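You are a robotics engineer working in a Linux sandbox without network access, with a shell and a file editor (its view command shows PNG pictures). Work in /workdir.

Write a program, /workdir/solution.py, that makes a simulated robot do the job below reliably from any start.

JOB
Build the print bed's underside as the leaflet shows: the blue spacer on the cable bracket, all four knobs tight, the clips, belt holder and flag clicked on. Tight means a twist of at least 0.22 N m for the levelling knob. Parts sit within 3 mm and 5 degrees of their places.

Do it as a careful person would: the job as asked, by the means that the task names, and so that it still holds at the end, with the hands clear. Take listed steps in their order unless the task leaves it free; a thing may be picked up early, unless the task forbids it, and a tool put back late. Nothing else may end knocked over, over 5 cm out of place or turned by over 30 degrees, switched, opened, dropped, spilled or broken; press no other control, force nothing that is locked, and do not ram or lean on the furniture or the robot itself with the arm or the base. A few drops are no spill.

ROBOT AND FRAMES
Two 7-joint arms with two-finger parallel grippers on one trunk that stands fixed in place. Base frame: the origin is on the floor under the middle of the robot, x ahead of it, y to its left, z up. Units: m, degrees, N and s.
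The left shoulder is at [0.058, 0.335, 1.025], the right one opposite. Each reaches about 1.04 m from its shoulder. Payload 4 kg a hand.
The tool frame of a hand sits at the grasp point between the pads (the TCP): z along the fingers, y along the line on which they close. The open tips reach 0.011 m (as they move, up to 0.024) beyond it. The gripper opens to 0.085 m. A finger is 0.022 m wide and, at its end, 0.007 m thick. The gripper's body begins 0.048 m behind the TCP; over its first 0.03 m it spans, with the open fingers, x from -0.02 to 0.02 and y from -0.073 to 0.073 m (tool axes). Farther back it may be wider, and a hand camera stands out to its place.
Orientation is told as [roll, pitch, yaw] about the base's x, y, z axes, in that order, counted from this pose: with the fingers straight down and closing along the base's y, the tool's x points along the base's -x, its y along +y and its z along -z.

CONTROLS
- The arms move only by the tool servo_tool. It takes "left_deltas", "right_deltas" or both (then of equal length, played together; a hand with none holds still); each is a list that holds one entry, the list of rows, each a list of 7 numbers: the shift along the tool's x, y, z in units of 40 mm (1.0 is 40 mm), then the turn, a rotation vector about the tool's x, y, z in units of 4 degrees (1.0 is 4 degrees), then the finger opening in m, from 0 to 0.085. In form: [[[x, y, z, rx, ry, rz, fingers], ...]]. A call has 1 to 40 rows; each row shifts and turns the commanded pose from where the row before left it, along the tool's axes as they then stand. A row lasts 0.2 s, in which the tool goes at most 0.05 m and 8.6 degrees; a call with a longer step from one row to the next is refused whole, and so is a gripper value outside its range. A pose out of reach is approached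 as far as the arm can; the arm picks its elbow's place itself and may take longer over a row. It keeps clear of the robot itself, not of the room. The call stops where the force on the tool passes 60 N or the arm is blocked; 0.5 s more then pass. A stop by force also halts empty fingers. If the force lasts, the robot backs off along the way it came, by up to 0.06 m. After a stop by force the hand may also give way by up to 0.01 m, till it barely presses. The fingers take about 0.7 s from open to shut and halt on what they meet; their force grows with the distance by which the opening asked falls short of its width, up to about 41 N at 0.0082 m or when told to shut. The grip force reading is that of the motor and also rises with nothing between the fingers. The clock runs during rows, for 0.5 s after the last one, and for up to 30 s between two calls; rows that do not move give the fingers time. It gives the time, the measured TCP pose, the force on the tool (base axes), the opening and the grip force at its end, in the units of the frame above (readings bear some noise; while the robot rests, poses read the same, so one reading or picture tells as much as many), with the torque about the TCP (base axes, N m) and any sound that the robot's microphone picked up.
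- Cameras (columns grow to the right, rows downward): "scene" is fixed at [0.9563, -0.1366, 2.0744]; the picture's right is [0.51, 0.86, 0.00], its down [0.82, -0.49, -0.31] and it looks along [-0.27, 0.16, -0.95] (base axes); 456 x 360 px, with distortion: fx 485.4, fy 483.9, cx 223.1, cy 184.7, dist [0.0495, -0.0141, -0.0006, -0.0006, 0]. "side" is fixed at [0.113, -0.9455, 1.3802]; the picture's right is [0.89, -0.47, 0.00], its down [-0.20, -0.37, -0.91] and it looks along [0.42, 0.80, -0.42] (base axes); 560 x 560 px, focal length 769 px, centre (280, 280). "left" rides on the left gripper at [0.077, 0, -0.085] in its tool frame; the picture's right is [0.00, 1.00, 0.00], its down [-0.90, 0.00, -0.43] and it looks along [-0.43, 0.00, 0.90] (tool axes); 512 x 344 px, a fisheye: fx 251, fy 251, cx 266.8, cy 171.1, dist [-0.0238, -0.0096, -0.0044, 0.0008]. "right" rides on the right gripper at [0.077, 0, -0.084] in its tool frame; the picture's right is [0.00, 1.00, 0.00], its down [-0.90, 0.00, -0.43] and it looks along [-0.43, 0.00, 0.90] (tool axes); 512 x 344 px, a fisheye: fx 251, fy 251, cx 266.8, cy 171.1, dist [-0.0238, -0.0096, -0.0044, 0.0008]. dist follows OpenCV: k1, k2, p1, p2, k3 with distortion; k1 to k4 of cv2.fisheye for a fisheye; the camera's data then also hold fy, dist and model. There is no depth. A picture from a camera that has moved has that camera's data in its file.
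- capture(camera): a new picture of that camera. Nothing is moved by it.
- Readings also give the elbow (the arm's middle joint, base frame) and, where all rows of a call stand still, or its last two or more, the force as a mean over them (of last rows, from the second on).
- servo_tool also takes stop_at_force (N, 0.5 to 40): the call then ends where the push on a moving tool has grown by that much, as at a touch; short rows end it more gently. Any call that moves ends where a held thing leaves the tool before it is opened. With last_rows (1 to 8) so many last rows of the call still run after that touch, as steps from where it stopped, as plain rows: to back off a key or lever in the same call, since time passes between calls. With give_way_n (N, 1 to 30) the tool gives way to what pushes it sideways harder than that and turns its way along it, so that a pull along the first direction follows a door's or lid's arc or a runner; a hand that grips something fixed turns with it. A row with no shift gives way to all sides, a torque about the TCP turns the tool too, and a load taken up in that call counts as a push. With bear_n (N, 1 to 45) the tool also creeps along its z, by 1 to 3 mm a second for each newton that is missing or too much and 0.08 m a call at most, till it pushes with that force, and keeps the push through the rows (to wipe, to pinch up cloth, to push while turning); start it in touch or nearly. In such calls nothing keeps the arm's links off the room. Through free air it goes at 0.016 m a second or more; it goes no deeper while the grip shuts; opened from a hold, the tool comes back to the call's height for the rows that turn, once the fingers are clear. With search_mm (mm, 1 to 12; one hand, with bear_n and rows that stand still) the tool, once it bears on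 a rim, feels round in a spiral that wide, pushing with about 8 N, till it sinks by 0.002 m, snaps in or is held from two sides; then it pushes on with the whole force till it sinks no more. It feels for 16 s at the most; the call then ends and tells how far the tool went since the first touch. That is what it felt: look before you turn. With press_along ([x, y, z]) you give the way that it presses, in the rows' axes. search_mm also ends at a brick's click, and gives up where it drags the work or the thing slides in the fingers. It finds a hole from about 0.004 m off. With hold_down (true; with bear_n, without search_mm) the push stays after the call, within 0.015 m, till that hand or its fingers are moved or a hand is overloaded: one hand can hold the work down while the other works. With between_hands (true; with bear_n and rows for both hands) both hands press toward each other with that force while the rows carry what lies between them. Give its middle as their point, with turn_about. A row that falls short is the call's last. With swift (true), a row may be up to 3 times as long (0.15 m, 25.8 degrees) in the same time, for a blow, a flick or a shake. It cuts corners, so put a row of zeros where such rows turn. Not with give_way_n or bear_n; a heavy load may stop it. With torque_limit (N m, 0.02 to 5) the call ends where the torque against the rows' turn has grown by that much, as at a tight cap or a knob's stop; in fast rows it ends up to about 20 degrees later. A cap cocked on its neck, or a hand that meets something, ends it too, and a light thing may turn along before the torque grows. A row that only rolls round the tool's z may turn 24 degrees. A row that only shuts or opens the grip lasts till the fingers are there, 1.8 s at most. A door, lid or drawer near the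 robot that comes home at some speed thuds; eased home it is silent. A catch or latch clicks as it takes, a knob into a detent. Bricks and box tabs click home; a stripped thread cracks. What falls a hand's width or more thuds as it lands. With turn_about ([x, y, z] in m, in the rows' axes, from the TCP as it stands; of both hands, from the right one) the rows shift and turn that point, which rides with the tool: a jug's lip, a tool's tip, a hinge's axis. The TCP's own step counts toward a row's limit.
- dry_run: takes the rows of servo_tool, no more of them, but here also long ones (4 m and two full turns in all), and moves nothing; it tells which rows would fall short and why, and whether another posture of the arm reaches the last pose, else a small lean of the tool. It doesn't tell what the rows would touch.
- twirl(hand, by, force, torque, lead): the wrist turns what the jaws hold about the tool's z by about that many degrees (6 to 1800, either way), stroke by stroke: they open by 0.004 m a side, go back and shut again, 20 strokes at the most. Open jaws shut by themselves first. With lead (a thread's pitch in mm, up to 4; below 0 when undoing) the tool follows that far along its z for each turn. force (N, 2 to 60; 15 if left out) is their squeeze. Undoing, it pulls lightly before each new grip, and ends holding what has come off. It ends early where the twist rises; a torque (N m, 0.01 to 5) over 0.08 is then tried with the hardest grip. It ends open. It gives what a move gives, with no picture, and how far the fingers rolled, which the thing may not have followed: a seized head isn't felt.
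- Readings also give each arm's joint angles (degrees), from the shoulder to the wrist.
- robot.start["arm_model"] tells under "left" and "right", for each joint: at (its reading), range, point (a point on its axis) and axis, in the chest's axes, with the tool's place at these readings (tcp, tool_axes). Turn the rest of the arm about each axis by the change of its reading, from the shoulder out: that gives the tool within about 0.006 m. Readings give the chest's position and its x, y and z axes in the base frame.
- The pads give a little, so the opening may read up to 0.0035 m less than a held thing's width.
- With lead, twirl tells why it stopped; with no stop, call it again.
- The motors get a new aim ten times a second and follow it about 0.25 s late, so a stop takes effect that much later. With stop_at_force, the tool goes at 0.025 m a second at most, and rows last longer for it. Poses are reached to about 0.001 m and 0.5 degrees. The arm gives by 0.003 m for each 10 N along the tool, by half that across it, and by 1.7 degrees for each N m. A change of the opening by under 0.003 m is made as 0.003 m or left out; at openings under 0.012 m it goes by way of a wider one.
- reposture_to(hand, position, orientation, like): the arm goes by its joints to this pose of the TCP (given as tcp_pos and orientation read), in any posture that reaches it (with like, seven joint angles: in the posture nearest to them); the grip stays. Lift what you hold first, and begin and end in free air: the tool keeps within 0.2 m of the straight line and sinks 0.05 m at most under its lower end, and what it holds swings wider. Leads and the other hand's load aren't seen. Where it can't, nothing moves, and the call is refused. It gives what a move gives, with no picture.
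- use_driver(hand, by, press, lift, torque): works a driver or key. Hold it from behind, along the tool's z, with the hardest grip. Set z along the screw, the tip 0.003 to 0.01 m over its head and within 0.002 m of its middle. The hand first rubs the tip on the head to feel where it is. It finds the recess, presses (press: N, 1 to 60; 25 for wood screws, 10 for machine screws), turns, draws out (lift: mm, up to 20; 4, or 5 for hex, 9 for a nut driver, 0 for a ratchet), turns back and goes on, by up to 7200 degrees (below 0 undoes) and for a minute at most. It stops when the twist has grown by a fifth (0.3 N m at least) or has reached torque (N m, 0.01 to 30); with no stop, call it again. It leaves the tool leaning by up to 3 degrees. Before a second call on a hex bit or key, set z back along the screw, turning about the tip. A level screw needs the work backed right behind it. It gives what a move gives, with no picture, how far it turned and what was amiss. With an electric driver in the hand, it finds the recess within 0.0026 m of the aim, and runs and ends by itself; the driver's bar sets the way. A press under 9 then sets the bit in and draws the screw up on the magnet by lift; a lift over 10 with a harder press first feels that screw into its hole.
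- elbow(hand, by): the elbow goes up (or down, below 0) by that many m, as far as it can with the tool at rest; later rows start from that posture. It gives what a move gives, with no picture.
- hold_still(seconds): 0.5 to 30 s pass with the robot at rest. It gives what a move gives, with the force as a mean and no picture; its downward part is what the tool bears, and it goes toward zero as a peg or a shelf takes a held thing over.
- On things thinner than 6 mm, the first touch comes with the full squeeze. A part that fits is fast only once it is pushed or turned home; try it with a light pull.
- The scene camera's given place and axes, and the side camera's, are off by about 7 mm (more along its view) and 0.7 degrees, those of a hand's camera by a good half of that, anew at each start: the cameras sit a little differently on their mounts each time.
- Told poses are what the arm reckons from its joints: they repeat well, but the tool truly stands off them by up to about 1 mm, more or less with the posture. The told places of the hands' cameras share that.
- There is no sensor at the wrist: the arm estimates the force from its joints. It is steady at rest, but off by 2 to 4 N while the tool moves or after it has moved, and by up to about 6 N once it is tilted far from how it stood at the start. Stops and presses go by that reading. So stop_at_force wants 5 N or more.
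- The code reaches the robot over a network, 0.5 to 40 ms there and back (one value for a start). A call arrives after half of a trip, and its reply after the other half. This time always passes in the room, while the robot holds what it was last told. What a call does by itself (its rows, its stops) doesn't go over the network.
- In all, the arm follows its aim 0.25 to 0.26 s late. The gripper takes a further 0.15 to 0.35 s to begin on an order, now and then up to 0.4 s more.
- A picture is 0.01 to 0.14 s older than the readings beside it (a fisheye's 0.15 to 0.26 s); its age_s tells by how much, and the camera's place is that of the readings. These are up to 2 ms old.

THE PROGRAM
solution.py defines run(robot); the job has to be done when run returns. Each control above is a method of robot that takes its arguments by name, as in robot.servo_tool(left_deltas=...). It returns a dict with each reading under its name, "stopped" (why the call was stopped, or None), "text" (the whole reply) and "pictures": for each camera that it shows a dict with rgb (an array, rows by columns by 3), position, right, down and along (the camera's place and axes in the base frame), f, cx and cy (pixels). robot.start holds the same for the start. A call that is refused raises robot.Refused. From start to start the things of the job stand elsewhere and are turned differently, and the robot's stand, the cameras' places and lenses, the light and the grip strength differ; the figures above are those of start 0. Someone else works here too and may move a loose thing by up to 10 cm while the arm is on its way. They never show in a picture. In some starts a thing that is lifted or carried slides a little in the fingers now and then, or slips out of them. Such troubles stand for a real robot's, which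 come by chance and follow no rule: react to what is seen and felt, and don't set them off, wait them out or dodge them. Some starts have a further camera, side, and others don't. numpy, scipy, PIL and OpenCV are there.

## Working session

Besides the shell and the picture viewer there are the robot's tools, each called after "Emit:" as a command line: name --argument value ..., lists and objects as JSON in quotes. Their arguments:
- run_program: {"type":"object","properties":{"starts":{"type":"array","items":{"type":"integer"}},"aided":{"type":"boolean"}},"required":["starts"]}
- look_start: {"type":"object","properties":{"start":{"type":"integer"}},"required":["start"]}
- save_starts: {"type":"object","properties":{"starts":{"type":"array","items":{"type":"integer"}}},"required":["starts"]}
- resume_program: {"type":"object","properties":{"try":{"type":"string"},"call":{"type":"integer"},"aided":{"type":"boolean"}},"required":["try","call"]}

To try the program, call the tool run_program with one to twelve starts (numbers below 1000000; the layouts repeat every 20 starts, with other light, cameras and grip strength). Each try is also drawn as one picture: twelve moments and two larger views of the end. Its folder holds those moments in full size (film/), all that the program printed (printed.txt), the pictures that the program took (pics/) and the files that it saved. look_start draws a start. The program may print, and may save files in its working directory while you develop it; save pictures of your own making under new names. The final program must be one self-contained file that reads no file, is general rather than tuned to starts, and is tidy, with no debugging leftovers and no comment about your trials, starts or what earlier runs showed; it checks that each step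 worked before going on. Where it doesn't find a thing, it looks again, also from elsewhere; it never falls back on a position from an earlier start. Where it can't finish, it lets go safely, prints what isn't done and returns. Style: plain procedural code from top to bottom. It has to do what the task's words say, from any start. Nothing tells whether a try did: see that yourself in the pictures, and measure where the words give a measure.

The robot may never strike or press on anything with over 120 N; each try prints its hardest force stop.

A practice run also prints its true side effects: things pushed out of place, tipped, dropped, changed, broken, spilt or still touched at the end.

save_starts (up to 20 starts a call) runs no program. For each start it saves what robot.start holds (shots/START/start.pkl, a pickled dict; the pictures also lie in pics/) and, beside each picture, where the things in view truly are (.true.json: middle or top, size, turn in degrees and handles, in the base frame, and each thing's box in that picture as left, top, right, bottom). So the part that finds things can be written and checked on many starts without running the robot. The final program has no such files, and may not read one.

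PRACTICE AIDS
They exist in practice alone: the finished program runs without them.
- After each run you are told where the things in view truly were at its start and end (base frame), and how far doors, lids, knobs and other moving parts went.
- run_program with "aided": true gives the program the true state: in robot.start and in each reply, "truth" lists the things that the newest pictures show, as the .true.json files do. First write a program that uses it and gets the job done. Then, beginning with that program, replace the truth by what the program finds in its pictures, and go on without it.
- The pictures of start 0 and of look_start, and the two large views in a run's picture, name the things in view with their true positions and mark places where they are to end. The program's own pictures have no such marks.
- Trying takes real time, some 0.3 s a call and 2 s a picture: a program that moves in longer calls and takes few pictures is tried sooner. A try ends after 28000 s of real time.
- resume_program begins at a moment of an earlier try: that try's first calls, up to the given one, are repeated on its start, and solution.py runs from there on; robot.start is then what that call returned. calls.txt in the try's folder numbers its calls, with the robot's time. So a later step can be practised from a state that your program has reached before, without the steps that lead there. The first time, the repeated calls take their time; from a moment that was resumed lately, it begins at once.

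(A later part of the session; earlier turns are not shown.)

```bash
cd /workdir && cat src/e_job.py
```

```text
# ---------------------------------------------------------------- finding things

def look(job, hand):
    shot = dict(call(job, "capture", camera=hand)["pictures"][hand])
    shot.update(hand=hand, tool=tool_pose(job, hand), gap=job["now"][hand + "_finger_gap"])
    develop(shot, job["mount"][hand])
    dev_shot(shot, job)  #DEV
    return shot


def at_mm(x, y, z):
    return frame(np.array([x, y, z]) / 1000)


def base_pose(job, base):
    return job["bed"] @ BASES[base]


def assembly(job):
    return [(kind, job["bed"] @ place) for kind, place in job["fitted"]]


def all_things(job):
    return [("bed", job["bed"]), *assembly(job), *((kind, pose) for kind, pose, _ in job["loose"])]


def highest(job):
    return max(apply(pose, MODELS[kind]["corners"])[:, 2].max() for kind, pose in all_things(job))


def floor_at(job, point):
    """The height of what a loose part at this point lies on."""
    board = job["bed"][2, 3]
    if point is None:
        return board
    x, y, _ = abs(apply(inverse(job["bed"]), point)) * 1000
    if x < 48 and y < 56 and any(kind == "carriage" for kind, _ in job["fitted"]):
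        return board + (CARRIAGE_HEIGHT + 4) / 1000
    return board + BED_TOP / 1000 * (max(x, y) < 90)


def go_free(job, hand, goal, rest=3):
    """Takes the empty hand to a pose, above everything, once the other arm is out of the way."""
    if job["working"] not in (hand, None):
        park(job)
    job["working"] = hand
    travel(job, hand, goal, highest(job) + 0.042 if job["bed"] is not None else 0.0, rest)


def park(job):
    hand = job["working"]
    if hand:
        go_free(job, hand, ready_pose(job, hand), 0)
        job["working"] = None


def look_at(job, hand, point, distance, turned=30, pitch=-5):
    """A picture of the point, with the camera turned that far from the line to the shoulder."""
    x, y, _ = point - job["shoulder"][hand]
    go_free(job, hand, view_pose(job, hand, point, distance, np.degrees(np.arctan2(y, x)) + SIDE[hand] * turned, pitch))
    return look(job, hand)


def nearer_hand(job, point):
    return min(HANDS, key=lambda hand: length(point - job["shoulder"][hand]) - 0.06 * (hand == job["working"]))


def first_sight_of_bed(job):
    for shift in ([0, 0, 0], [0.08, -0.12, 0.04], [-0.08, 0, 0.1], [0.05, 0.15, 0.05]):
        shots = []
        for hand in HANDS:
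            travel(job, hand, shifted(ready_pose(job, hand), np.array(shift) * [1, SIDE[hand], 1]), 0.0, 3)
        for hand in HANDS:
            shot = look(job, hand)
            shot["bed"], shot["support"] = spot_bed(shot)
            shots += [shot] * (shot["support"] > 0.55)
        if shots:
            job["bed"] = level(max(shots, key=lambda shot: shot["support"])["bed"])
            for hand in HANDS if any(shift) else ():
                travel(job, hand, ready_pose(job, hand), 0.0)
            return shots
    raise GiveUp("the bed can't be seen")


def calibrate_cameras(job):
    """Looks at the bed from three sides with each hand."""
    shots = first_sight_of_bed(job)
    for hand in HANDS[::-1]:
        good = 0
        for turned, pitch in ((190, 25), (110, 12), (30, -10), (70, -5), (150, 20), (230, 15)):
            shot = look_at(job, hand, job["bed"][:3, 3], 0.24, turned, pitch)
            shot["bed"], support = fit_widely(shot, "bed", job["bed"])
            if support < 0.5:
                shot["bed"], support = spot_bed(shot)
            log('calib', hand, round(support, 2))  #DEV
            if support >= 0.5:
                job["bed"], good = level(shot["bed"]), good + 1
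                shots.append(shot)
            if good == 3:
                break
        else:
            raise GiveUp("the bed can't be seen well enough")
    job["mount"], job["bed"] = calibrate(shots)
    log('mounts', *[pstr(job["mount"][h]) for h in HANDS], 'bed', pstr(job["bed"]))  #DEV


def follow(job, shot, base, others=()):
    """Measures the bed or the carriage anew, since the board under them slides easily. None if it isn't there."""
    guess, others = base_pose(job, base), [thing for thing in assembly(job) if thing[0] != base] + list(others)
    slack = [3, 3, 0.4, 0.05, 0.05, 0.6]
    starts = [guess, sweep(shot, base, guess, grid(0.016, 0.001), others)[0]]
    pose, support = max((fit(shot, base, start, start, slack, others, REACHES[2:]) for start in starts),
                        key=lambda found: found[1])
    log('   follow', base, round(support, 2), pstr(pose))  #DEV
    if support < 0.35:
        return None
    job["bed"] = level(pose @ inverse(BASES[base]), job["bed"][2, 3])
    return pose


def find_bed_again(job):
    """Looks at the whole bed, wherever it is now. Gives that picture."""
    for turned, distance in ((30, 0.26), (100, 0.3), (170, 0.33)):
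        shot = look_at(job, nearer_hand(job, job["bed"][:3, 3]), job["bed"][:3, 3], distance, turned)
        if follow(job, shot, "bed") is not None:
            return shot
        if any(kind == "carriage" for kind, _ in job["fitted"]):
            found = [pose for _, pose, _ in spot_carriage(shot, job["bed"][2, 3] + 0.01)]
        else:
            found = [pose for pose, support in [spot_bed(shot)] if support > 0.5]
        if found:
            job["bed"] = level(found[0], job["bed"][2, 3])
            return shot
    raise GiveUp("the bed can't be seen any more")


def note_loose(job, shot, point, radius):
    """Brings the list of loose parts around this point up to date."""
    placed = [kind for kind, _ in job["fitted"]]
    wanted = [kind for kind in PARTS if placed.count(kind) < [step[0] for step in STEPS].count(kind)]

    def near(kind, pose):
        return length((middle_of(kind, pose) - point)[:2]) < radius

    def in_sight(kind, pose):
        pixels = project(shot, apply(pose, MODELS[kind]["corners"]))
        return in_picture(shot, pixels).all() and shot["clear"][tuple(np.int32(pixels).T[::-1])].all()

    carriages = [thing for thing in job["loose"] if thing[0] == "carriage"]
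    found = []
    if "carriage" in wanted and (not carriages or near(*carriages[0][:2])):
        found = spot_carriage(shot, job["bed"][2, 3])
    screens = assembly(job) + [thing[:2] for thing in found or carriages]
    for colour in dict.fromkeys(PARTS[kind]["colour"] for kind in wanted):
        found += spot(shot, colour, lambda at: floor_at(job, at), screens, (point, radius))
    found = [(kind, pose, merit - 0.2 * (kind != "carriage" and not in_sight(kind, pose)))
             for kind, pose, merit in found if kind in wanted]
    kept = [thing for thing in job["loose"] if not (near(*thing[:2]) and in_sight(*thing[:2]))]
    job["loose"] = []
    for kind, pose, merit in sorted(found + [(k, p, m - 0.1 * near(k, p)) for k, p, m in kept], key=lambda t: -t[2]):
        twins = [other for other in job["loose"] if length(middle_of(kind, pose) - middle_of(*other[:2])) < 0.012
                 or kind == other[0] == "carriage"]
        if merit > 0.3 and not twins:
            job["loose"].append((kind, pose, merit))
    log('   seen', [(k, mm(p[:3, 3]), round(yaw_of(p)), round(tilt_of(p)), round(m, 2)) for k, p, m in found if radius > 0.1 or length((middle_of(k, p) - point)[:2]) < 0.03])  #DEV
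    return found


def search_for(job, kind):
    """Looks over the table from more and more places until a part of this kind is in sight."""
    bed = job["bed"][:3, 3]
    side = SIDE[job["working"] or "left"]
    places = [(0, 0.24 * side), (0, -0.24 * side), (0, 0), (0.08, 0.15), (-0.08, 0.15), (-0.08, -0.15), (0.08, -0.15),
              (0, -0.38), (0, 0.38)]
    views = [(bed + [x, y, 0], turned) for turned in (30, 130) for x, y in places]
    if job["last seen"] is not None:
        views = [(job["last seen"], 30), (job["last seen"], 130)] + views
    for point, turned in views:
        if any(thing[0] == kind and thing[2] > 0.5 for thing in job["loose"]):
            break
        shot = look_at(job, nearer_hand(job, point), point, 0.29, turned, -5 if turned < 90 else 5)
        follow(job, shot, "bed")
        note_loose(job, shot, point, 0.2)
    found = sorted((thing for thing in job["loose"] if thing[0] == kind), key=lambda thing: -thing[2])
    if not found:
        raise GiveUp(f"no {kind} can be found")
    return [pose for _, pose, merit in found if merit > found[0][2] - 0.15]


# ---------------------------------------------------------------- choosing a grip

def grip_on(kind, pose, yaw, pitch, roll=0.0):
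    """The pose of the tool that holds the upright part, turned and leaned so against it."""
    part = PARTS[kind]
    height = part["low"] + 11 * abs(np.sin(np.radians(pitch))) + part["width"] * abs(np.sin(np.radians(roll)))
    axes = hand_axes(yaw, pitch, roll)
    tips = np.r_[part.get("grip", (0, 0)), height] / 1000
    return pose @ frame(tips - axes[:, 2] * tip_reach(part["width"] / 1000), axes)


def grip_yaws(kind):
    return np.arange(0, 360, 180 if PARTS[kind]["period"] else 15) + PARTS[kind].get("across", 0)


def clearance(tool, opening, things):
    """How far the fingers stay from these things."""
    half, tip = opening * 500, tip_reach(opening) * 1000
    points = apply(tool, np.array([(x, side * (half + out * thick), tip - back) for x in (-11, -5.5, 0, 5.5, 11)
                                   for back, thick in ((0, 7.5), (8, 11), (16, 15), (32, 17))
                                   for out in (0, 0.5, 1) for side in BOTH]) / 1000)
    least = 0.02
    for kind, pose in things:
        if length(middle_of(kind, pose) - tool[:3, 3]) < 0.085 + length(np.ptp(MODELS[kind]["corners"], axis=0)) / 2:
            local = apply(inverse(pose), points)
            least = min(least, *((local @ solid["normals"].T - solid["offsets"]).max(1).min()
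                                 for solid in MODELS[kind]["solids"]))
    return least


def crowding(tool, opening, things):
    return max(0.0, 0.004 - clearance(tool, opening, things)) * 8000


def neighbours(job, kind, pose):
    return [thing for thing in all_things(job) if length(middle_of(*thing) - middle_of(kind, pose)) > 0.004]


def plan_grip(job, kind, pose, goal, hands=HANDS):
    """Picks the hand and the grip that reach both the part and its place with the least lean and the most room."""
    part, things, best = PARTS[kind], neighbours(job, kind, pose), {"cost": np.inf}
    width, pose = part["width"] / 1000, level(pose)
    leans = product(range(-16, 37, 4), (0, -5, 5, -10, 10, -15, 15) if kind == "cable bracket" else (0,))
    options = [(abs(pitch) * (1.8 if pitch < 0 else 1) + 2 * abs(roll) + 6 * (hand != job["working"]), hand, pitch, roll)
               for pitch, roll in leans for hand in hands]
    for cost, hand, pitch, roll in sorted(options):
        if cost > best["cost"]:
            break
        now = twist(job, hand, job["aim"][hand])
        takes = {yaw: grip_on(kind, pose, yaw, pitch, roll) for yaw in grip_yaws(kind)}
        takes = {yaw: tool for yaw, tool in takes.items() if reachable(job, hand, raised(tool, 0.015))}
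        puts = {yaw: grip_on(kind, goal, yaw, pitch) for yaw in grip_yaws(kind)}
        puts = {yaw: tool for yaw, tool in puts.items()
                if reachable(job, hand, raised(tool, part["entry"] / 1000 + HOVER))}
        if not takes or len(puts) < (7 if kind == "knob" else 1):
            continue
        take_cost = {yaw: crowding(tool, width + OPEN_BY, things) + 0.02 * abs(twist(job, hand, tool) - now)
                     for yaw, tool in takes.items()}
        put_cost = {yaw: crowding(tool, width + RELEASE_BY, things) + 0.02 * abs(twist(job, hand, tool) - 180)
                    for yaw, tool in puts.items()}
        for take, put in product(takes, puts):
            total = cost + take_cost[take] + put_cost[put]
            total += 0.01 * abs(twist(job, hand, takes[take]) - twist(job, hand, puts[put]))
            if total < best["cost"] and (take == put or part["period"] < 360):
                best = {"cost": total, "hand": hand, "pose": pose, "take": takes[take], "pitch": pitch,
                        "square": grip_on(kind, pose, take, pitch), "held": inverse(puts[put]) @ goal}
    return best


# ---------------------------------------------------------------- taking a part

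def close_in(job, kind, goal):
    """Finds a part and measures it from just above. Gives the plan for its grip."""
    for _ in range(8):
        plan = min((plan_grip(job, kind, pose, goal) for pose in search_for(job, kind)), key=lambda plan: plan["cost"])
        if "hand" not in plan:
            raise GiveUp(f"the {kind} lies out of reach")
        hand, expected = plan["hand"], middle_of(kind, plan["pose"])
        above = raised(plan["take"], 0.1 if kind == "carriage" else 0.055)
        job["opening"][hand] = 0.085 if kind == "carriage" else PARTS[kind]["width"] / 1000 + OPEN_BY
        go_free(job, hand, leaned(job, hand, above, above[:3, 3]))
        found = [thing for thing in note_loose(job, look(job, hand), expected, 0.09)
                 if thing[0] == kind and thing[2] > 0.5 and length(middle_of(kind, thing[1]) - expected) < 0.015]
        if not found:
            job["last seen"] = expected
            job["loose"] = [thing for thing in job["loose"] if length(middle_of(*thing[:2]) - expected) > 0.015]
            continue
        pose = max(found, key=lambda thing: thing[2])[1]
        if tilt_of(pose) > 10:
            raise GiveUp(f"the {kind} has tipped over")
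        plan = plan_grip(job, kind, pose, goal, [hand])
        if "hand" in plan:
            return plan
    raise GiveUp(f"the {kind} can't be made out")


def take(job, kind, plan):
    """Grips the part and notes how it sits in the hand."""
    hand, width = plan["hand"], PARTS[kind]["width"] / 1000
    job["opening"][hand], job["last seen"] = width + OPEN_BY, middle_of(kind, plan["pose"])
    above = raised(plan["take"], 0.028)
    travel(job, hand, leaned(job, hand, above, above[:3, 3], ARM_REACH + 0.003), job["aim"][hand][2, 3])
    for _ in range(2):
        if not move(job, hand, plan["take"], 0.005, 1, stop_at_force=10):
            break
    job["loose"] = [thing for thing in job["loose"] if length(middle_of(*thing[:2]) - job["last seen"]) > 0.012]
    if length((tool_pose(job, hand) - plan["take"])[:3, 3]) > 0.0025:
        raise Setback("the fingers met something on the way down")
    set_fingers(job, hand, 0.0)
    if not -0.0042 < job["now"][hand + "_finger_gap"] - width < 0.0025:
        raise Setback("the fingers didn't get hold of it")
    miss = plan["square"][:3, :3].T @ (tool_pose(job, hand) - plan["take"])[:3, 3] * [1, 0, 1]
    job["held"] = (kind, shifted(plan["held"], -miss))


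def carry(job, hand, goal, rest=3):
    kind, held = job["held"]
    below = job["aim"][hand][2, 3] - apply(job["aim"][hand] @ held, MODELS[kind]["corners"])[:, 2].min()
    travel(job, hand, goal, highest(job) + 0.009 + below, rest)


def let_go(job, hand):
    """Opens the fingers a little and lifts them clear."""
    job["held"] = None
    set_fingers(job, hand, min(0.085, job["now"][hand + "_finger_gap"] + RELEASE_BY + 0.002))


def free_spot(job, hand, kind):
    """A place on the board, within easy reach, that is as far as can be from everything else."""
    marks = np.vstack([apply(pose, MODELS[other]["points"]) for other, pose in all_things(job)])[:, :2]
    spots = [apply(job["bed"], [x, y, 0]) for x in np.arange(-0.06, 0.09, 0.02) for y in np.arange(-0.3, 0.31, 0.02)
             if abs(y) > 0.13]
    return max(spots, key=lambda spot: min(length(marks - spot[:2]).min(), 0.05)
               - max(0.0, length(spot - job["shoulder"][hand]) - 0.72) - 0.02 * length(spot - job["aim"][hand][:3, 3]))


def put_aside(job, hand):
    """Sets the held part down on the board."""
    kind, held = job["held"]
    pose = job["taken from"]
    tool = min((pose @ frame(axes=turn(z=yaw)) @ inverse(held) for yaw in symmetries(kind)),
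               key=lambda tool: stretch(job, hand, tool) + (not reachable(job, hand, tool)))
    above = raised(tool, 0.012)
    carry(job, hand, leaned(job, hand, above, above[:3, 3]), 0)
    move(job, hand, raised(job["aim"][hand], -0.015), 0.004, stop_at_force=8)
    let_go(job, hand)
    job["loose"].append((kind, pose, 0.7))


# ---------------------------------------------------------------- fitting a part

def symmetries(kind):
    return range(0, 360, PARTS[kind]["period"] or 15)


def measure_held(job, shot):
    """Measures how the part sits in the fingers, in which it may have slid."""
    kind, held = job["held"]
    guess, tool = shot["tool"] @ held, shot["tool"]
    about = frame(apply(tool, UP * 0.018), turn(z=yaw_of(tool[:3, :3] @ FINGERS_DOWN)))
    pose, support = fit(shot, kind, guess, about, [1, 1, 0.4, 0.3, 0.8, 0.5], reaches=REACHES[2:])
    log('   held', round(support, 2), pstr(inverse(about) @ pose @ inverse(guess) @ about))  #DEV
    if support < 0.45 or abs(apply(inverse(about), pose[:3, 3]) - apply(inverse(about), guess[:3, 3]))[0] > 0.0015:
        for tip, drop in product((0, -10, 10), (0.0, 0.004, 0.008)):
            start = raised(small_move(np.array([0, 0, 0, 0, tip, 0.0]), about) @ guess, -drop)
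            other, share = fit(shot, kind, start, about, [2, 1, 3, 0.5, 6, 1])
            if share > support + 0.03:
                pose, support = other, share
        log('   held slid', round(support, 2), pstr(inverse(about) @ pose @ inverse(guess) @ about))  #DEV
    if support < 0.3:
        raise Setback("it doesn't sit in the fingers as it should")
    job["held"] = (kind, inverse(tool) @ pose)


def line_up(job, hand, base, place):
    """Brings the held part over its place and looks. Gives the pose of the tool with which the part is home."""
    kind = job["held"][0]
    height = PARTS[kind]["entry"] / 1000 + HOVER
    for _ in range(3):
        home = base_pose(job, base) @ place @ inverse(job["held"][1])
        carry(job, hand, raised(home, height))
        shot = look(job, hand)
        measure_held(job, shot)
        pose = follow(job, shot, base, [(kind, shot["tool"] @ job["held"][1])])
        if pose is None:
            raise Setback("the bed isn't where it was")
        before, home = home, pose @ place @ inverse(job["held"][1])
        if stretch(job, hand, raised(home, height)) > ARM_REACH + 0.006:
            raise Setback("the hand doesn't reach its place with this grip")
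        if length((home - before)[:3, 3]) < 0.004:
            break
    return home


def height_over(job, hand, home):
    return (tool_pose(job, hand) - home)[2, 3]


def feel_in(job, hand, home):
    """Lowers the held part into its place, feeling round for it if it meets a rim. Tells whether it is in."""
    entry = PARTS[job["held"][0]]["entry"] / 1000
    deep = min(entry / 2, 0.008)
    move(job, hand, raised(home, entry + 0.002), 0.003, 1)
    miss = (tool_pose(job, hand) - home)[:3, 3] * [1, 1, 0]
    aim = shifted(home, -0.5 * miss)
    move(job, hand, raised(aim, entry + 0.001), 0.003)
    for force in (7, 11):
        move(job, hand, raised(aim, -0.002), 0.004, stop_at_force=force)
        log('   down', force, 'off', mm((tool_pose(job, hand) - home)[:3, 3]), 'entry', mm(entry))  #DEV
        if height_over(job, hand, home) < min(deep, 0.002):
            return True
    if height_over(job, hand, home) > deep:
        push(job, hand, 9, search_mm=2.5)
        log('   searched off', mm((tool_pose(job, hand) - home)[:3, 3]))  #DEV
    return height_over(job, hand, home) < deep and length((tool_pose(job, hand) - home)[:2, 3]) < 0.005


def insert(job, hand, base, place):
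    """Gets the held part into its place. Gives the pose of the tool there."""
    for _ in range(3):
        home = line_up(job, hand, base, place)
        if feel_in(job, hand, home):
            return home
        kind, held = job["held"]
        early = height_over(job, hand, home) - PARTS[kind]["entry"] / 1000
        if 0.001 < early < 0.008:
            job["held"] = (kind, shifted(held, -early * home[2, :3]))
        move(job, hand, raised(job["aim"][hand], PARTS[kind]["entry"] / 1000 + HOVER - height_over(job, hand, home)),
             0.008)
    raise Setback("it doesn't go into its place")


def click_home(job, hand):
    """Presses harder and harder until the snap is heard."""
    for force in (16, 24, 32, 40, 45):
        if "snap" in job["heard"] or "click" in job["heard"]:
            break
        push(job, hand, force)
    return "snap" in job["heard"] or "click" in job["heard"]


def plan_stroke(job, hand, knob, pitches):
    """The lean and the first and last yaw of the longest clockwise stroke that the arm can make round the knob."""
    x, y, _ = knob[:3, 3] - job["shoulder"][hand]
    yaws = np.sort(np.degrees(np.arctan2(y, x)) + SIDE[hand] * np.arange(40, 281, 4))[::-1]
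    strokes = []
    for pitch in pitches:
        run = []
        for yaw in yaws:
            run = run + [yaw] if reachable(job, hand, grip_on("knob", knob, yaw, pitch)) else []
            if run:
                first = run[max(0, len(run) - 49)]
                strokes.append((first - yaw - 1.2 * pitch, pitch, first, yaw))
    return max(strokes)[1:]


def arc(knob, pitch, first, last, step):
    count = int(np.ceil(abs(last - first) / (step if pitch == 0 else 8.4))) or 1
    return [grip_on("knob", knob, yaw, pitch) for yaw in np.linspace(first, last, count + 1)[1:]]


def turn_stroke(job, hand, knob, pitch, yaw, last):
    """Turns the gripped knob clockwise to the stroke's end or until it is tight. Gives the yaw and which it was."""
    readings = 0
    while yaw - last > 3:
        if job["now"][hand + "_torque"][2] > SNUG:
            play(job, hand, arc(knob, pitch, yaw, max(last, yaw - 8), 4))
        else:
            play(job, hand, arc(knob, pitch, yaw, last, 12), torque_limit=0.35)
        yaw += wrap(yaw_of(tool_pose(job, hand)[:3, :3] @ FINGERS_DOWN) - yaw + 100) - 100
        if "crack" in job["heard"]:
            raise GiveUp("a knob's thread has stripped")
        readings += job["now"][hand + "_torque"][2] > TIGHT
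        if readings == 2:
            return yaw, True
    return yaw, False


def screw_down(job, hand, home, pitch):
    """Turns the knob, which sits on the tip of its screw, stroke by stroke until it is tight."""
    start = frame((home @ job["held"][1])[:3, 3])
    _, first, last = plan_stroke(job, hand, start, [pitch])
    yaw = last + (yaw_of(home[:3, :3] @ FINGERS_DOWN) - last + 60) % 360 - 60
    play(job, hand, arc(start, pitch, yaw, first, 12))
    turned, knob, job["held"] = 0.0, start, None
    while turned < 3400:
        yaw, tight = turn_stroke(job, hand, knob, pitch, first, last)
        turned += first - yaw
        set_fingers(job, hand, 0.035 + RELEASE_BY)
        if tight:
            log('   tight after', round(turned))  #DEV
            return turned > 1200
        knob = raised(start, -min(turned / 360 * THREAD_PITCH, (KNOB_ON_TIP - KNOB_DOWN) / 1000))
        before, (pitch, first, last) = pitch, plan_stroke(job, hand, start, range(0, 33, 4))
        if pitch != before:
            move(job, hand, grip_on("knob", knob, first, pitch))
        else:
            lower = [] if pitch else [grip_on("knob", knob, yaw, pitch)]
            play(job, hand, lower + arc(knob, pitch, yaw, first, 23))
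        set_fingers(job, hand, 0.0)
        if not 0.03 < job["now"][hand + "_finger_gap"] < 0.038:
            raise Setback("the knob isn't on its screw")
    return False


def sits_right(job, shot, kind, base, place):
    """Tells whether the picture shows the part in its place."""
    pose = follow(job, shot, base, [(kind, base_pose(job, base) @ place)])
    if pose is None:
        return False
    expected = pose @ place
    others = [thing for thing in assembly(job) if length(thing[1][:3, 3] - expected[:3, 3]) > 0.003 or thing[0] != kind]
    found, support = fit(shot, kind, expected, expected, [1, 1, 1, 0.5, 0.5, 3], others, REACHES[2:])
    off = inverse(expected) @ found
    log('   check', kind, round(support, 2), pstr(off))  #DEV
    return support > 0.35 and length(off[:3, 3]) < 0.002 and (abs(yaw_of(off)) < 3.5 or not PARTS[kind]["period"])


def fit_part(job, kind, base, place):
    """Takes one part, puts it in its place and checks that it sits there."""
    rest = place @ at_mm(0, 0, KNOB_ON_TIP - KNOB_DOWN) if kind == "knob" else place
    plan = close_in(job, kind, base_pose(job, base) @ rest)
    hand, job["taken from"] = plan["hand"], plan["pose"]
    log('  plan', hand, 'pitch', plan["pitch"], 'cost', round(plan["cost"], 1), 'take', pstr(plan["take"]))  #DEV
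    take(job, kind, plan)
    job["heard"] = ""
    home = insert(job, hand, base, rest)
    job["last seen"] = home[:3, 3] * [1, 1, 0] + UP * job["bed"][2, 3]
    if kind == "knob":
        fast = screw_down(job, hand, home, plan["pitch"])
    else:
        fast = not PARTS[kind].get("clicks") or click_home(job, hand)
        log('   home off', mm((tool_pose(job, hand) - home)[:3, 3]), job["heard"])  #DEV
        if PARTS[kind].get("clicks"):
            move(job, hand, raised(job["aim"][hand], 0.003), 0.002)
        let_go(job, hand)
    above = raised(job["aim"][hand], 0.09 if kind == "carriage" else 0.05)
    move(job, hand, leaned(job, hand, above, above[:3, 3]), 0.012, 3)
    if not sits_right(job, look(job, hand), kind, base, place):
        raise Setback("it doesn't sit in its place")
    if not fast:
        raise Setback("it isn't fast")
    job["fitted"].append((kind, BASES[base] @ place))


def back_off(job):
    """After a setback: frees the working hand, without dropping what it still holds."""
    hand = job["working"]
    if hand is None:
        return
    if job["held"] and job["now"][hand + "_finger_gap"] > 0.002:
        try:
            put_aside(job, hand)
        except Setback:
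            pass
    if job["held"]:
        job["last seen"] = tool_pose(job, hand)[:3, 3] * [1, 1, 0] + UP * job["bed"][2, 3]
    if job["opening"][hand] == 0:
        let_go(job, hand)
    job["held"] = None


def do_step(job, kind, base, place):
    job["last seen"] = None
    for _ in range(6):
        try:
            return fit_part(job, kind, base, place)
        except Setback as trouble:
            print(f"{kind}: {trouble}; trying again")
            log('  SETBACK', trouble)  #DEV
            back_off(job)
            dev_truth(job, kind)  #DEV
            if "bed" in str(trouble):
                find_bed_again(job)
    raise GiveUp(f"the {kind} couldn't be fitted")


HOVER = 0.005                       # a held part is measured this far above where it can first touch
OPEN_BY, RELEASE_BY = 0.018, 0.009  # how much wider than a part the fingers are to take it and to let it go
CARRIAGE_HEIGHT, KNOB_ON_TIP, KNOB_DOWN = 22.0, 31.0, 26.0
THREAD_PITCH = 0.0007
SNUG, TIGHT = 0.28, 0.48            # N m as read, which can be 0.2 more than the knob's twist
BASES = {"bed": np.eye(4), "carriage": at_mm(0, 0, CARRIAGE_HEIGHT)}
STEPS = [
    ("cable bracket", "bed", at_mm(*SCREWS[0], 0)),
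    ("blue spacer", "bed", at_mm(*SCREWS[0], 8)),
    *[("red spacer", "bed", at_mm(*screw, BED_TOP)) for screw in SCREWS[1:]],
    ("carriage", "bed", BASES["carriage"]),
    *[("knob", "bed", at_mm(*screw, KNOB_DOWN)) for screw in SCREWS],
    *[("bearing", "carriage", at_mm(*seat, 5.5)) for seat in SEATS],
    *[("clip", "carriage", at_mm(*seat, 4)) for seat in SEATS],
    ("flag", "carriage", at_mm(*FLAG_TAB, 4)),
    ("belt holder", "carriage", at_mm(0, 0, 4)),
]


def run(robot):
    start = robot.start
    job = {"robot": robot, "now": start, "heard": "", "working": None, "held": None, "last seen": None,
           "bed": None, "fitted": [], "loose": [], "mount": dict.fromkeys(HANDS, np.eye(4)),
           "opening": dict.fromkeys(HANDS, 0.085),
           "shoulder": {hand: np.add(start["arm_model"][hand]["point"][1], start["chest position"]) for hand in HANDS}}
    job["aim"] = {hand: tool_pose(job, hand) for hand in HANDS}
    steps = STEPS  #DEV
    try:
        steps = dev_resume(job) or calibrate_cameras(job) or STEPS  #DEV
        for kind, base, place in steps:  #DEV
            log('STEP', len(job["fitted"]), kind, 'call', DEV['n'], 't', job["now"]["time_s"]); dev_save(job)  #DEV
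            do_step(job, kind, base, place)  #DEV
        #FINAL calibrate_cameras(job)
        #FINAL for kind, base, place in STEPS:
        #FINAL     do_step(job, kind, base, place)
    except (GiveUp, Setback) as trouble:
        print("Stopped:", trouble)
        log('GAVE UP', trouble)  #DEV
        back_off(job)
    park(job)
    left = [kind for kind, _, _ in STEPS[len(job["fitted"]):]]
    print("Not fitted: " + ", ".join(left) if left else "All parts are fitted.")
```

Emit:
run_program --starts '[0,1,2,4]' --aided true

```text
start 0: the program ran to its end; ended at 1124 s after 918 calls; force stops 0; side effects: none; picture: runs/014_start0/film.png
truly, at the start (base frame, m): cable bracket middle [0.827, 0.209, 0.758], turned -180.0 degrees; short bed spacer middle [0.777, 0.225, 0.756], turned -90.0 degrees; long bed spacer middle [0.73, 0.225, 0.758], turned -90.0 degrees; long bed spacer middle [0.683, 0.225, 0.758], turned -90.0 degrees; long bed spacer middle [0.636, 0.225, 0.758], turned -90.0 degrees; bed carriage middle [0.715, 0.363, 0.767], turned -90.0 degrees; linear bearing middle [0.769, -0.213, 0.76], turned -90.0 degrees; linear bearing middle [0.769, -0.273, 0.76], turned -90.0 degrees; linear bearing middle [0.701, -0.273, 0.76], turned -90.0 degrees; levelling knob middle [0.771, -0.073, 0.757], turned -90.0 degrees; levelling knob middle [0.771, -0.143, 0.757], turned -90.0 degrees; levelling knob middle [0.701, -0.073, 0.757], turned -90.0 degrees; levelling knob middle [0.701, -0.143, 0.757], turned -90.0 degrees; bearing clip middle [0.637, -0.202, 0.762], turned -90.0 degrees; bearing clip middle [0.637, -0.272, 0.762], turned -90.0 degrees; bearing clip middle [0.701, -0.212, 0.762], turned -90.0 degrees
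truly, at the end (base frame, m): cable bracket middle [0.782, 0.175, 0.763], turned -90.0 degrees; short bed spacer middle [0.766, 0.175, 0.769], turned -105.0 degrees; long bed spacer middle [0.765, 0.025, 0.762], turned -105.0 degrees; long bed spacer middle [0.615, 0.176, 0.767], turned -104.0 degrees; long bed spacer middle [0.615, 0.025, 0.762], turned -106.0 degrees; bed carriage middle [0.69, 0.1, 0.78], turned -90.0 degrees; linear bearing middle [0.767, -0.215, 0.76], turned -90.0 degrees; linear bearing middle [0.766, -0.275, 0.76], turned -90.0 degrees; linear bearing middle [0.698, -0.274, 0.76], turned -90.0 degrees; levelling knob middle [0.77, -0.075, 0.757], turned -90.0 degrees; levelling knob middle [0.769, -0.145, 0.757], turned -90.0 degrees; levelling knob middle [0.765, 0.175, 0.788], turned 106.0 degrees; levelling knob middle [0.701, -0.148, 0.757], turned -54.0 degrees; bearing clip middle [0.635, -0.203, 0.762], turned -90.0 degrees; bearing clip middle [0.634, -0.273, 0.762], turned -90.0 degrees; bearing clip middle [0.699, -0.214, 0.762], turned -90.0 degrees
cable bracket: it slipped out of the fingers; trying again
knob: it doesn't sit in its place; trying again
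knob: the hand didn't get where it was to go; trying again
knob: the bed isn't where it was; trying again
knob: the bed isn't where it was; trying again
knob: the hand didn't get where it was to go; trying again
knob: the hand didn't get where it was to go; trying again
Stopped: the knob couldn't be fitted
Not fitted: knob, knob, knob, knob, bearing, bearing, bearing, clip, clip, clip, flag, belt holder

start 1: the program ran to its end; ended at 760 s after 394 calls; force stops 0; side effects: none; picture: runs/014_start1/film.png
truly, at the start (base frame, m): cable bracket middle [0.827, 0.209, 0.758], turned -180.0 degrees; short bed spacer middle [0.777, 0.225, 0.756], turned -90.0 degrees; long bed spacer middle [0.73, 0.225, 0.758], turned -90.0 degrees; long bed spacer middle [0.683, 0.225, 0.758], turned -90.0 degrees; long bed spacer middle [0.636, 0.225, 0.758], turned -90.0 degrees; bed carriage middle [0.715, 0.363, 0.767], turned -90.0 degrees; linear bearing middle [0.769, -0.213, 0.76], turned -90.0 degrees; linear bearing middle [0.769, -0.273, 0.76], turned -90.0 degrees; linear bearing middle [0.701, -0.273, 0.76], turned -90.0 degrees; levelling knob middle [0.771, -0.073, 0.757], turned -90.0 degrees; levelling knob middle [0.771, -0.143, 0.757], turned -90.0 degrees; levelling knob middle [0.701, -0.073, 0.757], turned -90.0 degrees; levelling knob middle [0.701, -0.143, 0.757], turned -90.0 degrees; bearing clip middle [0.637, -0.202, 0.762], turned -90.0 degrees; bearing clip middle [0.637, -0.272, 0.762], turned -90.0 degrees; bearing clip middle [0.701, -0.212, 0.762], turned -90.0 degrees
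truly, at the end (base frame, m): cable bracket middle [0.81, 0.154, 0.758], turned -89.0 degrees; short bed spacer middle [0.795, 0.153, 0.764], turned -86.0 degrees; long bed spacer middle [0.645, 0.144, 0.762], turned -100.0 degrees; long bed spacer middle [0.654, -0.006, 0.762], turned -95.0 degrees; long bed spacer middle [0.804, 0.004, 0.762], turned -101.0 degrees; bed carriage middle [0.725, 0.074, 0.777], turned -86.0 degrees; linear bearing middle [0.818, -0.208, 0.76], turned -87.0 degrees; linear bearing middle [0.821, -0.269, 0.76], turned -87.0 degrees; linear bearing middle [0.753, -0.272, 0.76], turned -87.0 degrees; levelling knob middle [0.804, 0.003, 0.783], turned -170.0 degrees; levelling knob middle [0.816, -0.139, 0.757], turned -87.0 degrees; levelling knob middle [0.794, 0.153, 0.783], turned 149.0 degrees; levelling knob middle [0.749, -0.145, 0.757], turned -58.0 degrees; bearing clip middle [0.686, -0.205, 0.762], turned -87.0 degrees; bearing clip middle [0.689, -0.275, 0.762], turned -87.0 degrees; bearing clip middle [0.75, -0.212, 0.762], turned -87.0 degrees
knob: the knob isn't on its screw; trying again
knob: the bed isn't where it was; trying again
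knob: the hand didn't get where it was to go; trying again
knob: the hand didn't get where it was to go; trying again
knob: the hand didn't get where it was to go; trying again
knob: the hand didn't get where it was to go; trying again
Stopped: the knob couldn't be fitted
Not fitted: knob, knob, knob, bearing, bearing, bearing, clip, clip, clip, flag, belt holder

start 2: the program ran to its end; ended at 1280 s after 1152 calls; force stops 1, the hardest at 67 N; side effects: none; picture: runs/014_start2/film.png
truly, at the start (base frame, m): cable bracket middle [0.827, 0.209, 0.758], turned -180.0 degrees; short bed spacer middle [0.777, 0.225, 0.756], turned -90.0 degrees; long bed spacer middle [0.73, 0.225, 0.758], turned -90.0 degrees; long bed spacer middle [0.683, 0.225, 0.758], turned -90.0 degrees; long bed spacer middle [0.636, 0.225, 0.758], turned -90.0 degrees; bed carriage middle [0.715, 0.363, 0.767], turned -90.0 degrees; linear bearing middle [0.769, -0.213, 0.76], turned -90.0 degrees; linear bearing middle [0.769, -0.273, 0.76], turned -90.0 degrees; linear bearing middle [0.701, -0.273, 0.76], turned -90.0 degrees; levelling knob middle [0.771, -0.073, 0.757], turned -90.0 degrees; levelling knob middle [0.771, -0.143, 0.757], turned -90.0 degrees; levelling knob middle [0.701, -0.073, 0.757], turned -90.0 degrees; levelling knob middle [0.701, -0.143, 0.757], turned -90.0 degrees; bearing clip middle [0.637, -0.202, 0.762], turned -90.0 degrees; bearing clip middle [0.637, -0.272, 0.762], turned -90.0 degrees; bearing clip middle [0.701, -0.212, 0.762], turned -90.0 degrees
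truly, at the end (base frame, m): cable bracket middle [0.762, -0.148, 0.758], turned 168.0 degrees; short bed spacer middle [0.766, -0.132, 0.764], turned 169.0 degrees; long bed spacer middle [0.618, -0.104, 0.762], turned 154.0 degrees; long bed spacer middle [0.794, 0.015, 0.762], turned 157.0 degrees; long bed spacer middle [0.646, 0.043, 0.762], turned 159.0 degrees; bed carriage middle [0.706, -0.044, 0.777], turned 169.0 degrees; linear bearing middle [0.807, -0.122, 0.76], turned -86.0 degrees; linear bearing middle [0.797, -0.183, 0.76], turned -88.0 degrees; linear bearing middle [0.728, -0.187, 0.76], turned -87.0 degrees; levelling knob middle [0.812, -0.073, 0.757], turned 113.0 degrees; levelling knob middle [0.773, -0.146, 0.799], turned -146.0 degrees; levelling knob middle [0.712, -0.152, 0.757], turned -85.0 degrees; levelling knob middle [0.766, -0.132, 0.783], turned -13.0 degrees; bearing clip middle [0.66, -0.161, 0.762], turned -89.0 degrees; bearing clip middle [0.634, -0.191, 0.762], turned 15.0 degrees; bearing clip middle [0.645, -0.195, 0.755], turned 99.0 degrees
knob: the fingers didn't get hold of it; trying again
knob: it doesn't sit in its place; trying again
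knob: the hand didn't get where it was to go; trying again
knob: the bed isn't where it was; trying again
knob: the fingers met something on the way down; trying again
knob: the hand didn't get where it was to go; trying again
Stopped: the knob couldn't be fitted
Not fitted: knob, knob, knob, knob, bearing, bearing, bearing, clip, clip, clip, flag, belt holder

start 4: the program ran to its end; ended at 840 s after 437 calls; force stops 0; side effects: none; picture: runs/014_start4/film.png
truly, at the start (base frame, m): cable bracket middle [0.827, 0.209, 0.758], turned -180.0 degrees; short bed spacer middle [0.777, 0.225, 0.756], turned -90.0 degrees; long bed spacer middle [0.73, 0.225, 0.758], turned -90.0 degrees; long bed spacer middle [0.683, 0.225, 0.758], turned -90.0 degrees; long bed spacer middle [0.636, 0.225, 0.758], turned -90.0 degrees; bed carriage middle [0.715, 0.363, 0.767], turned -90.0 degrees; linear bearing middle [0.769, -0.213, 0.76], turned -90.0 degrees; linear bearing middle [0.769, -0.273, 0.76], turned -90.0 degrees; linear bearing middle [0.701, -0.273, 0.76], turned -90.0 degrees; levelling knob middle [0.771, -0.073, 0.757], turned -90.0 degrees; levelling knob middle [0.771, -0.143, 0.757], turned -90.0 degrees; levelling knob middle [0.701, -0.073, 0.757], turned -90.0 degrees; levelling knob middle [0.701, -0.143, 0.757], turned -90.0 degrees; bearing clip middle [0.637, -0.202, 0.762], turned -90.0 degrees; bearing clip middle [0.637, -0.272, 0.762], turned -90.0 degrees; bearing clip middle [0.701, -0.212, 0.762], turned -90.0 degrees
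truly, at the end (base frame, m): cable bracket middle [0.749, 0.16, 0.758], turned -95.0 degrees; short bed spacer middle [0.733, 0.161, 0.764], turned -98.0 degrees; long bed spacer middle [0.584, 0.176, 0.762], turned -75.0 degrees; long bed spacer middle [0.569, 0.026, 0.762], turned -125.0 degrees; long bed spacer middle [0.718, 0.012, 0.762], turned -155.0 degrees; bed carriage middle [0.65, 0.094, 0.777], turned -96.0 degrees; linear bearing middle [0.705, -0.199, 0.76], turned -95.0 degrees; linear bearing middle [0.699, -0.259, 0.76], turned -95.0 degrees; linear bearing middle [0.632, -0.252, 0.76], turned -95.0 degrees; levelling knob middle [0.651, -0.06, 0.757], turned -111.0 degrees; levelling knob middle [0.715, -0.128, 0.757], turned 122.0 degrees; levelling knob middle [0.733, 0.161, 0.783], turned 63.0 degrees; levelling knob middle [0.718, 0.012, 0.783], turned -173.0 degrees; bearing clip middle [0.574, -0.176, 0.762], turned -95.0 degrees; bearing clip middle [0.568, -0.246, 0.762], turned -95.0 degrees; bearing clip middle [0.637, -0.192, 0.762], turned -95.0 degrees
red spacer: the hand doesn't reach its place with this grip; trying again
knob: the knob isn't on its screw; trying again
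knob: the bed isn't where it was; trying again
knob: the hand didn't get where it was to go; trying again
knob: the hand didn't get where it was to go; trying again
knob: the hand didn't get where it was to go; trying again
knob: the hand didn't get where it was to go; trying again
Stopped: the knob couldn't be fitted
Not fitted: knob, knob, knob, bearing, bearing, bearing, clip, clip, clip, flag, belt holder
```

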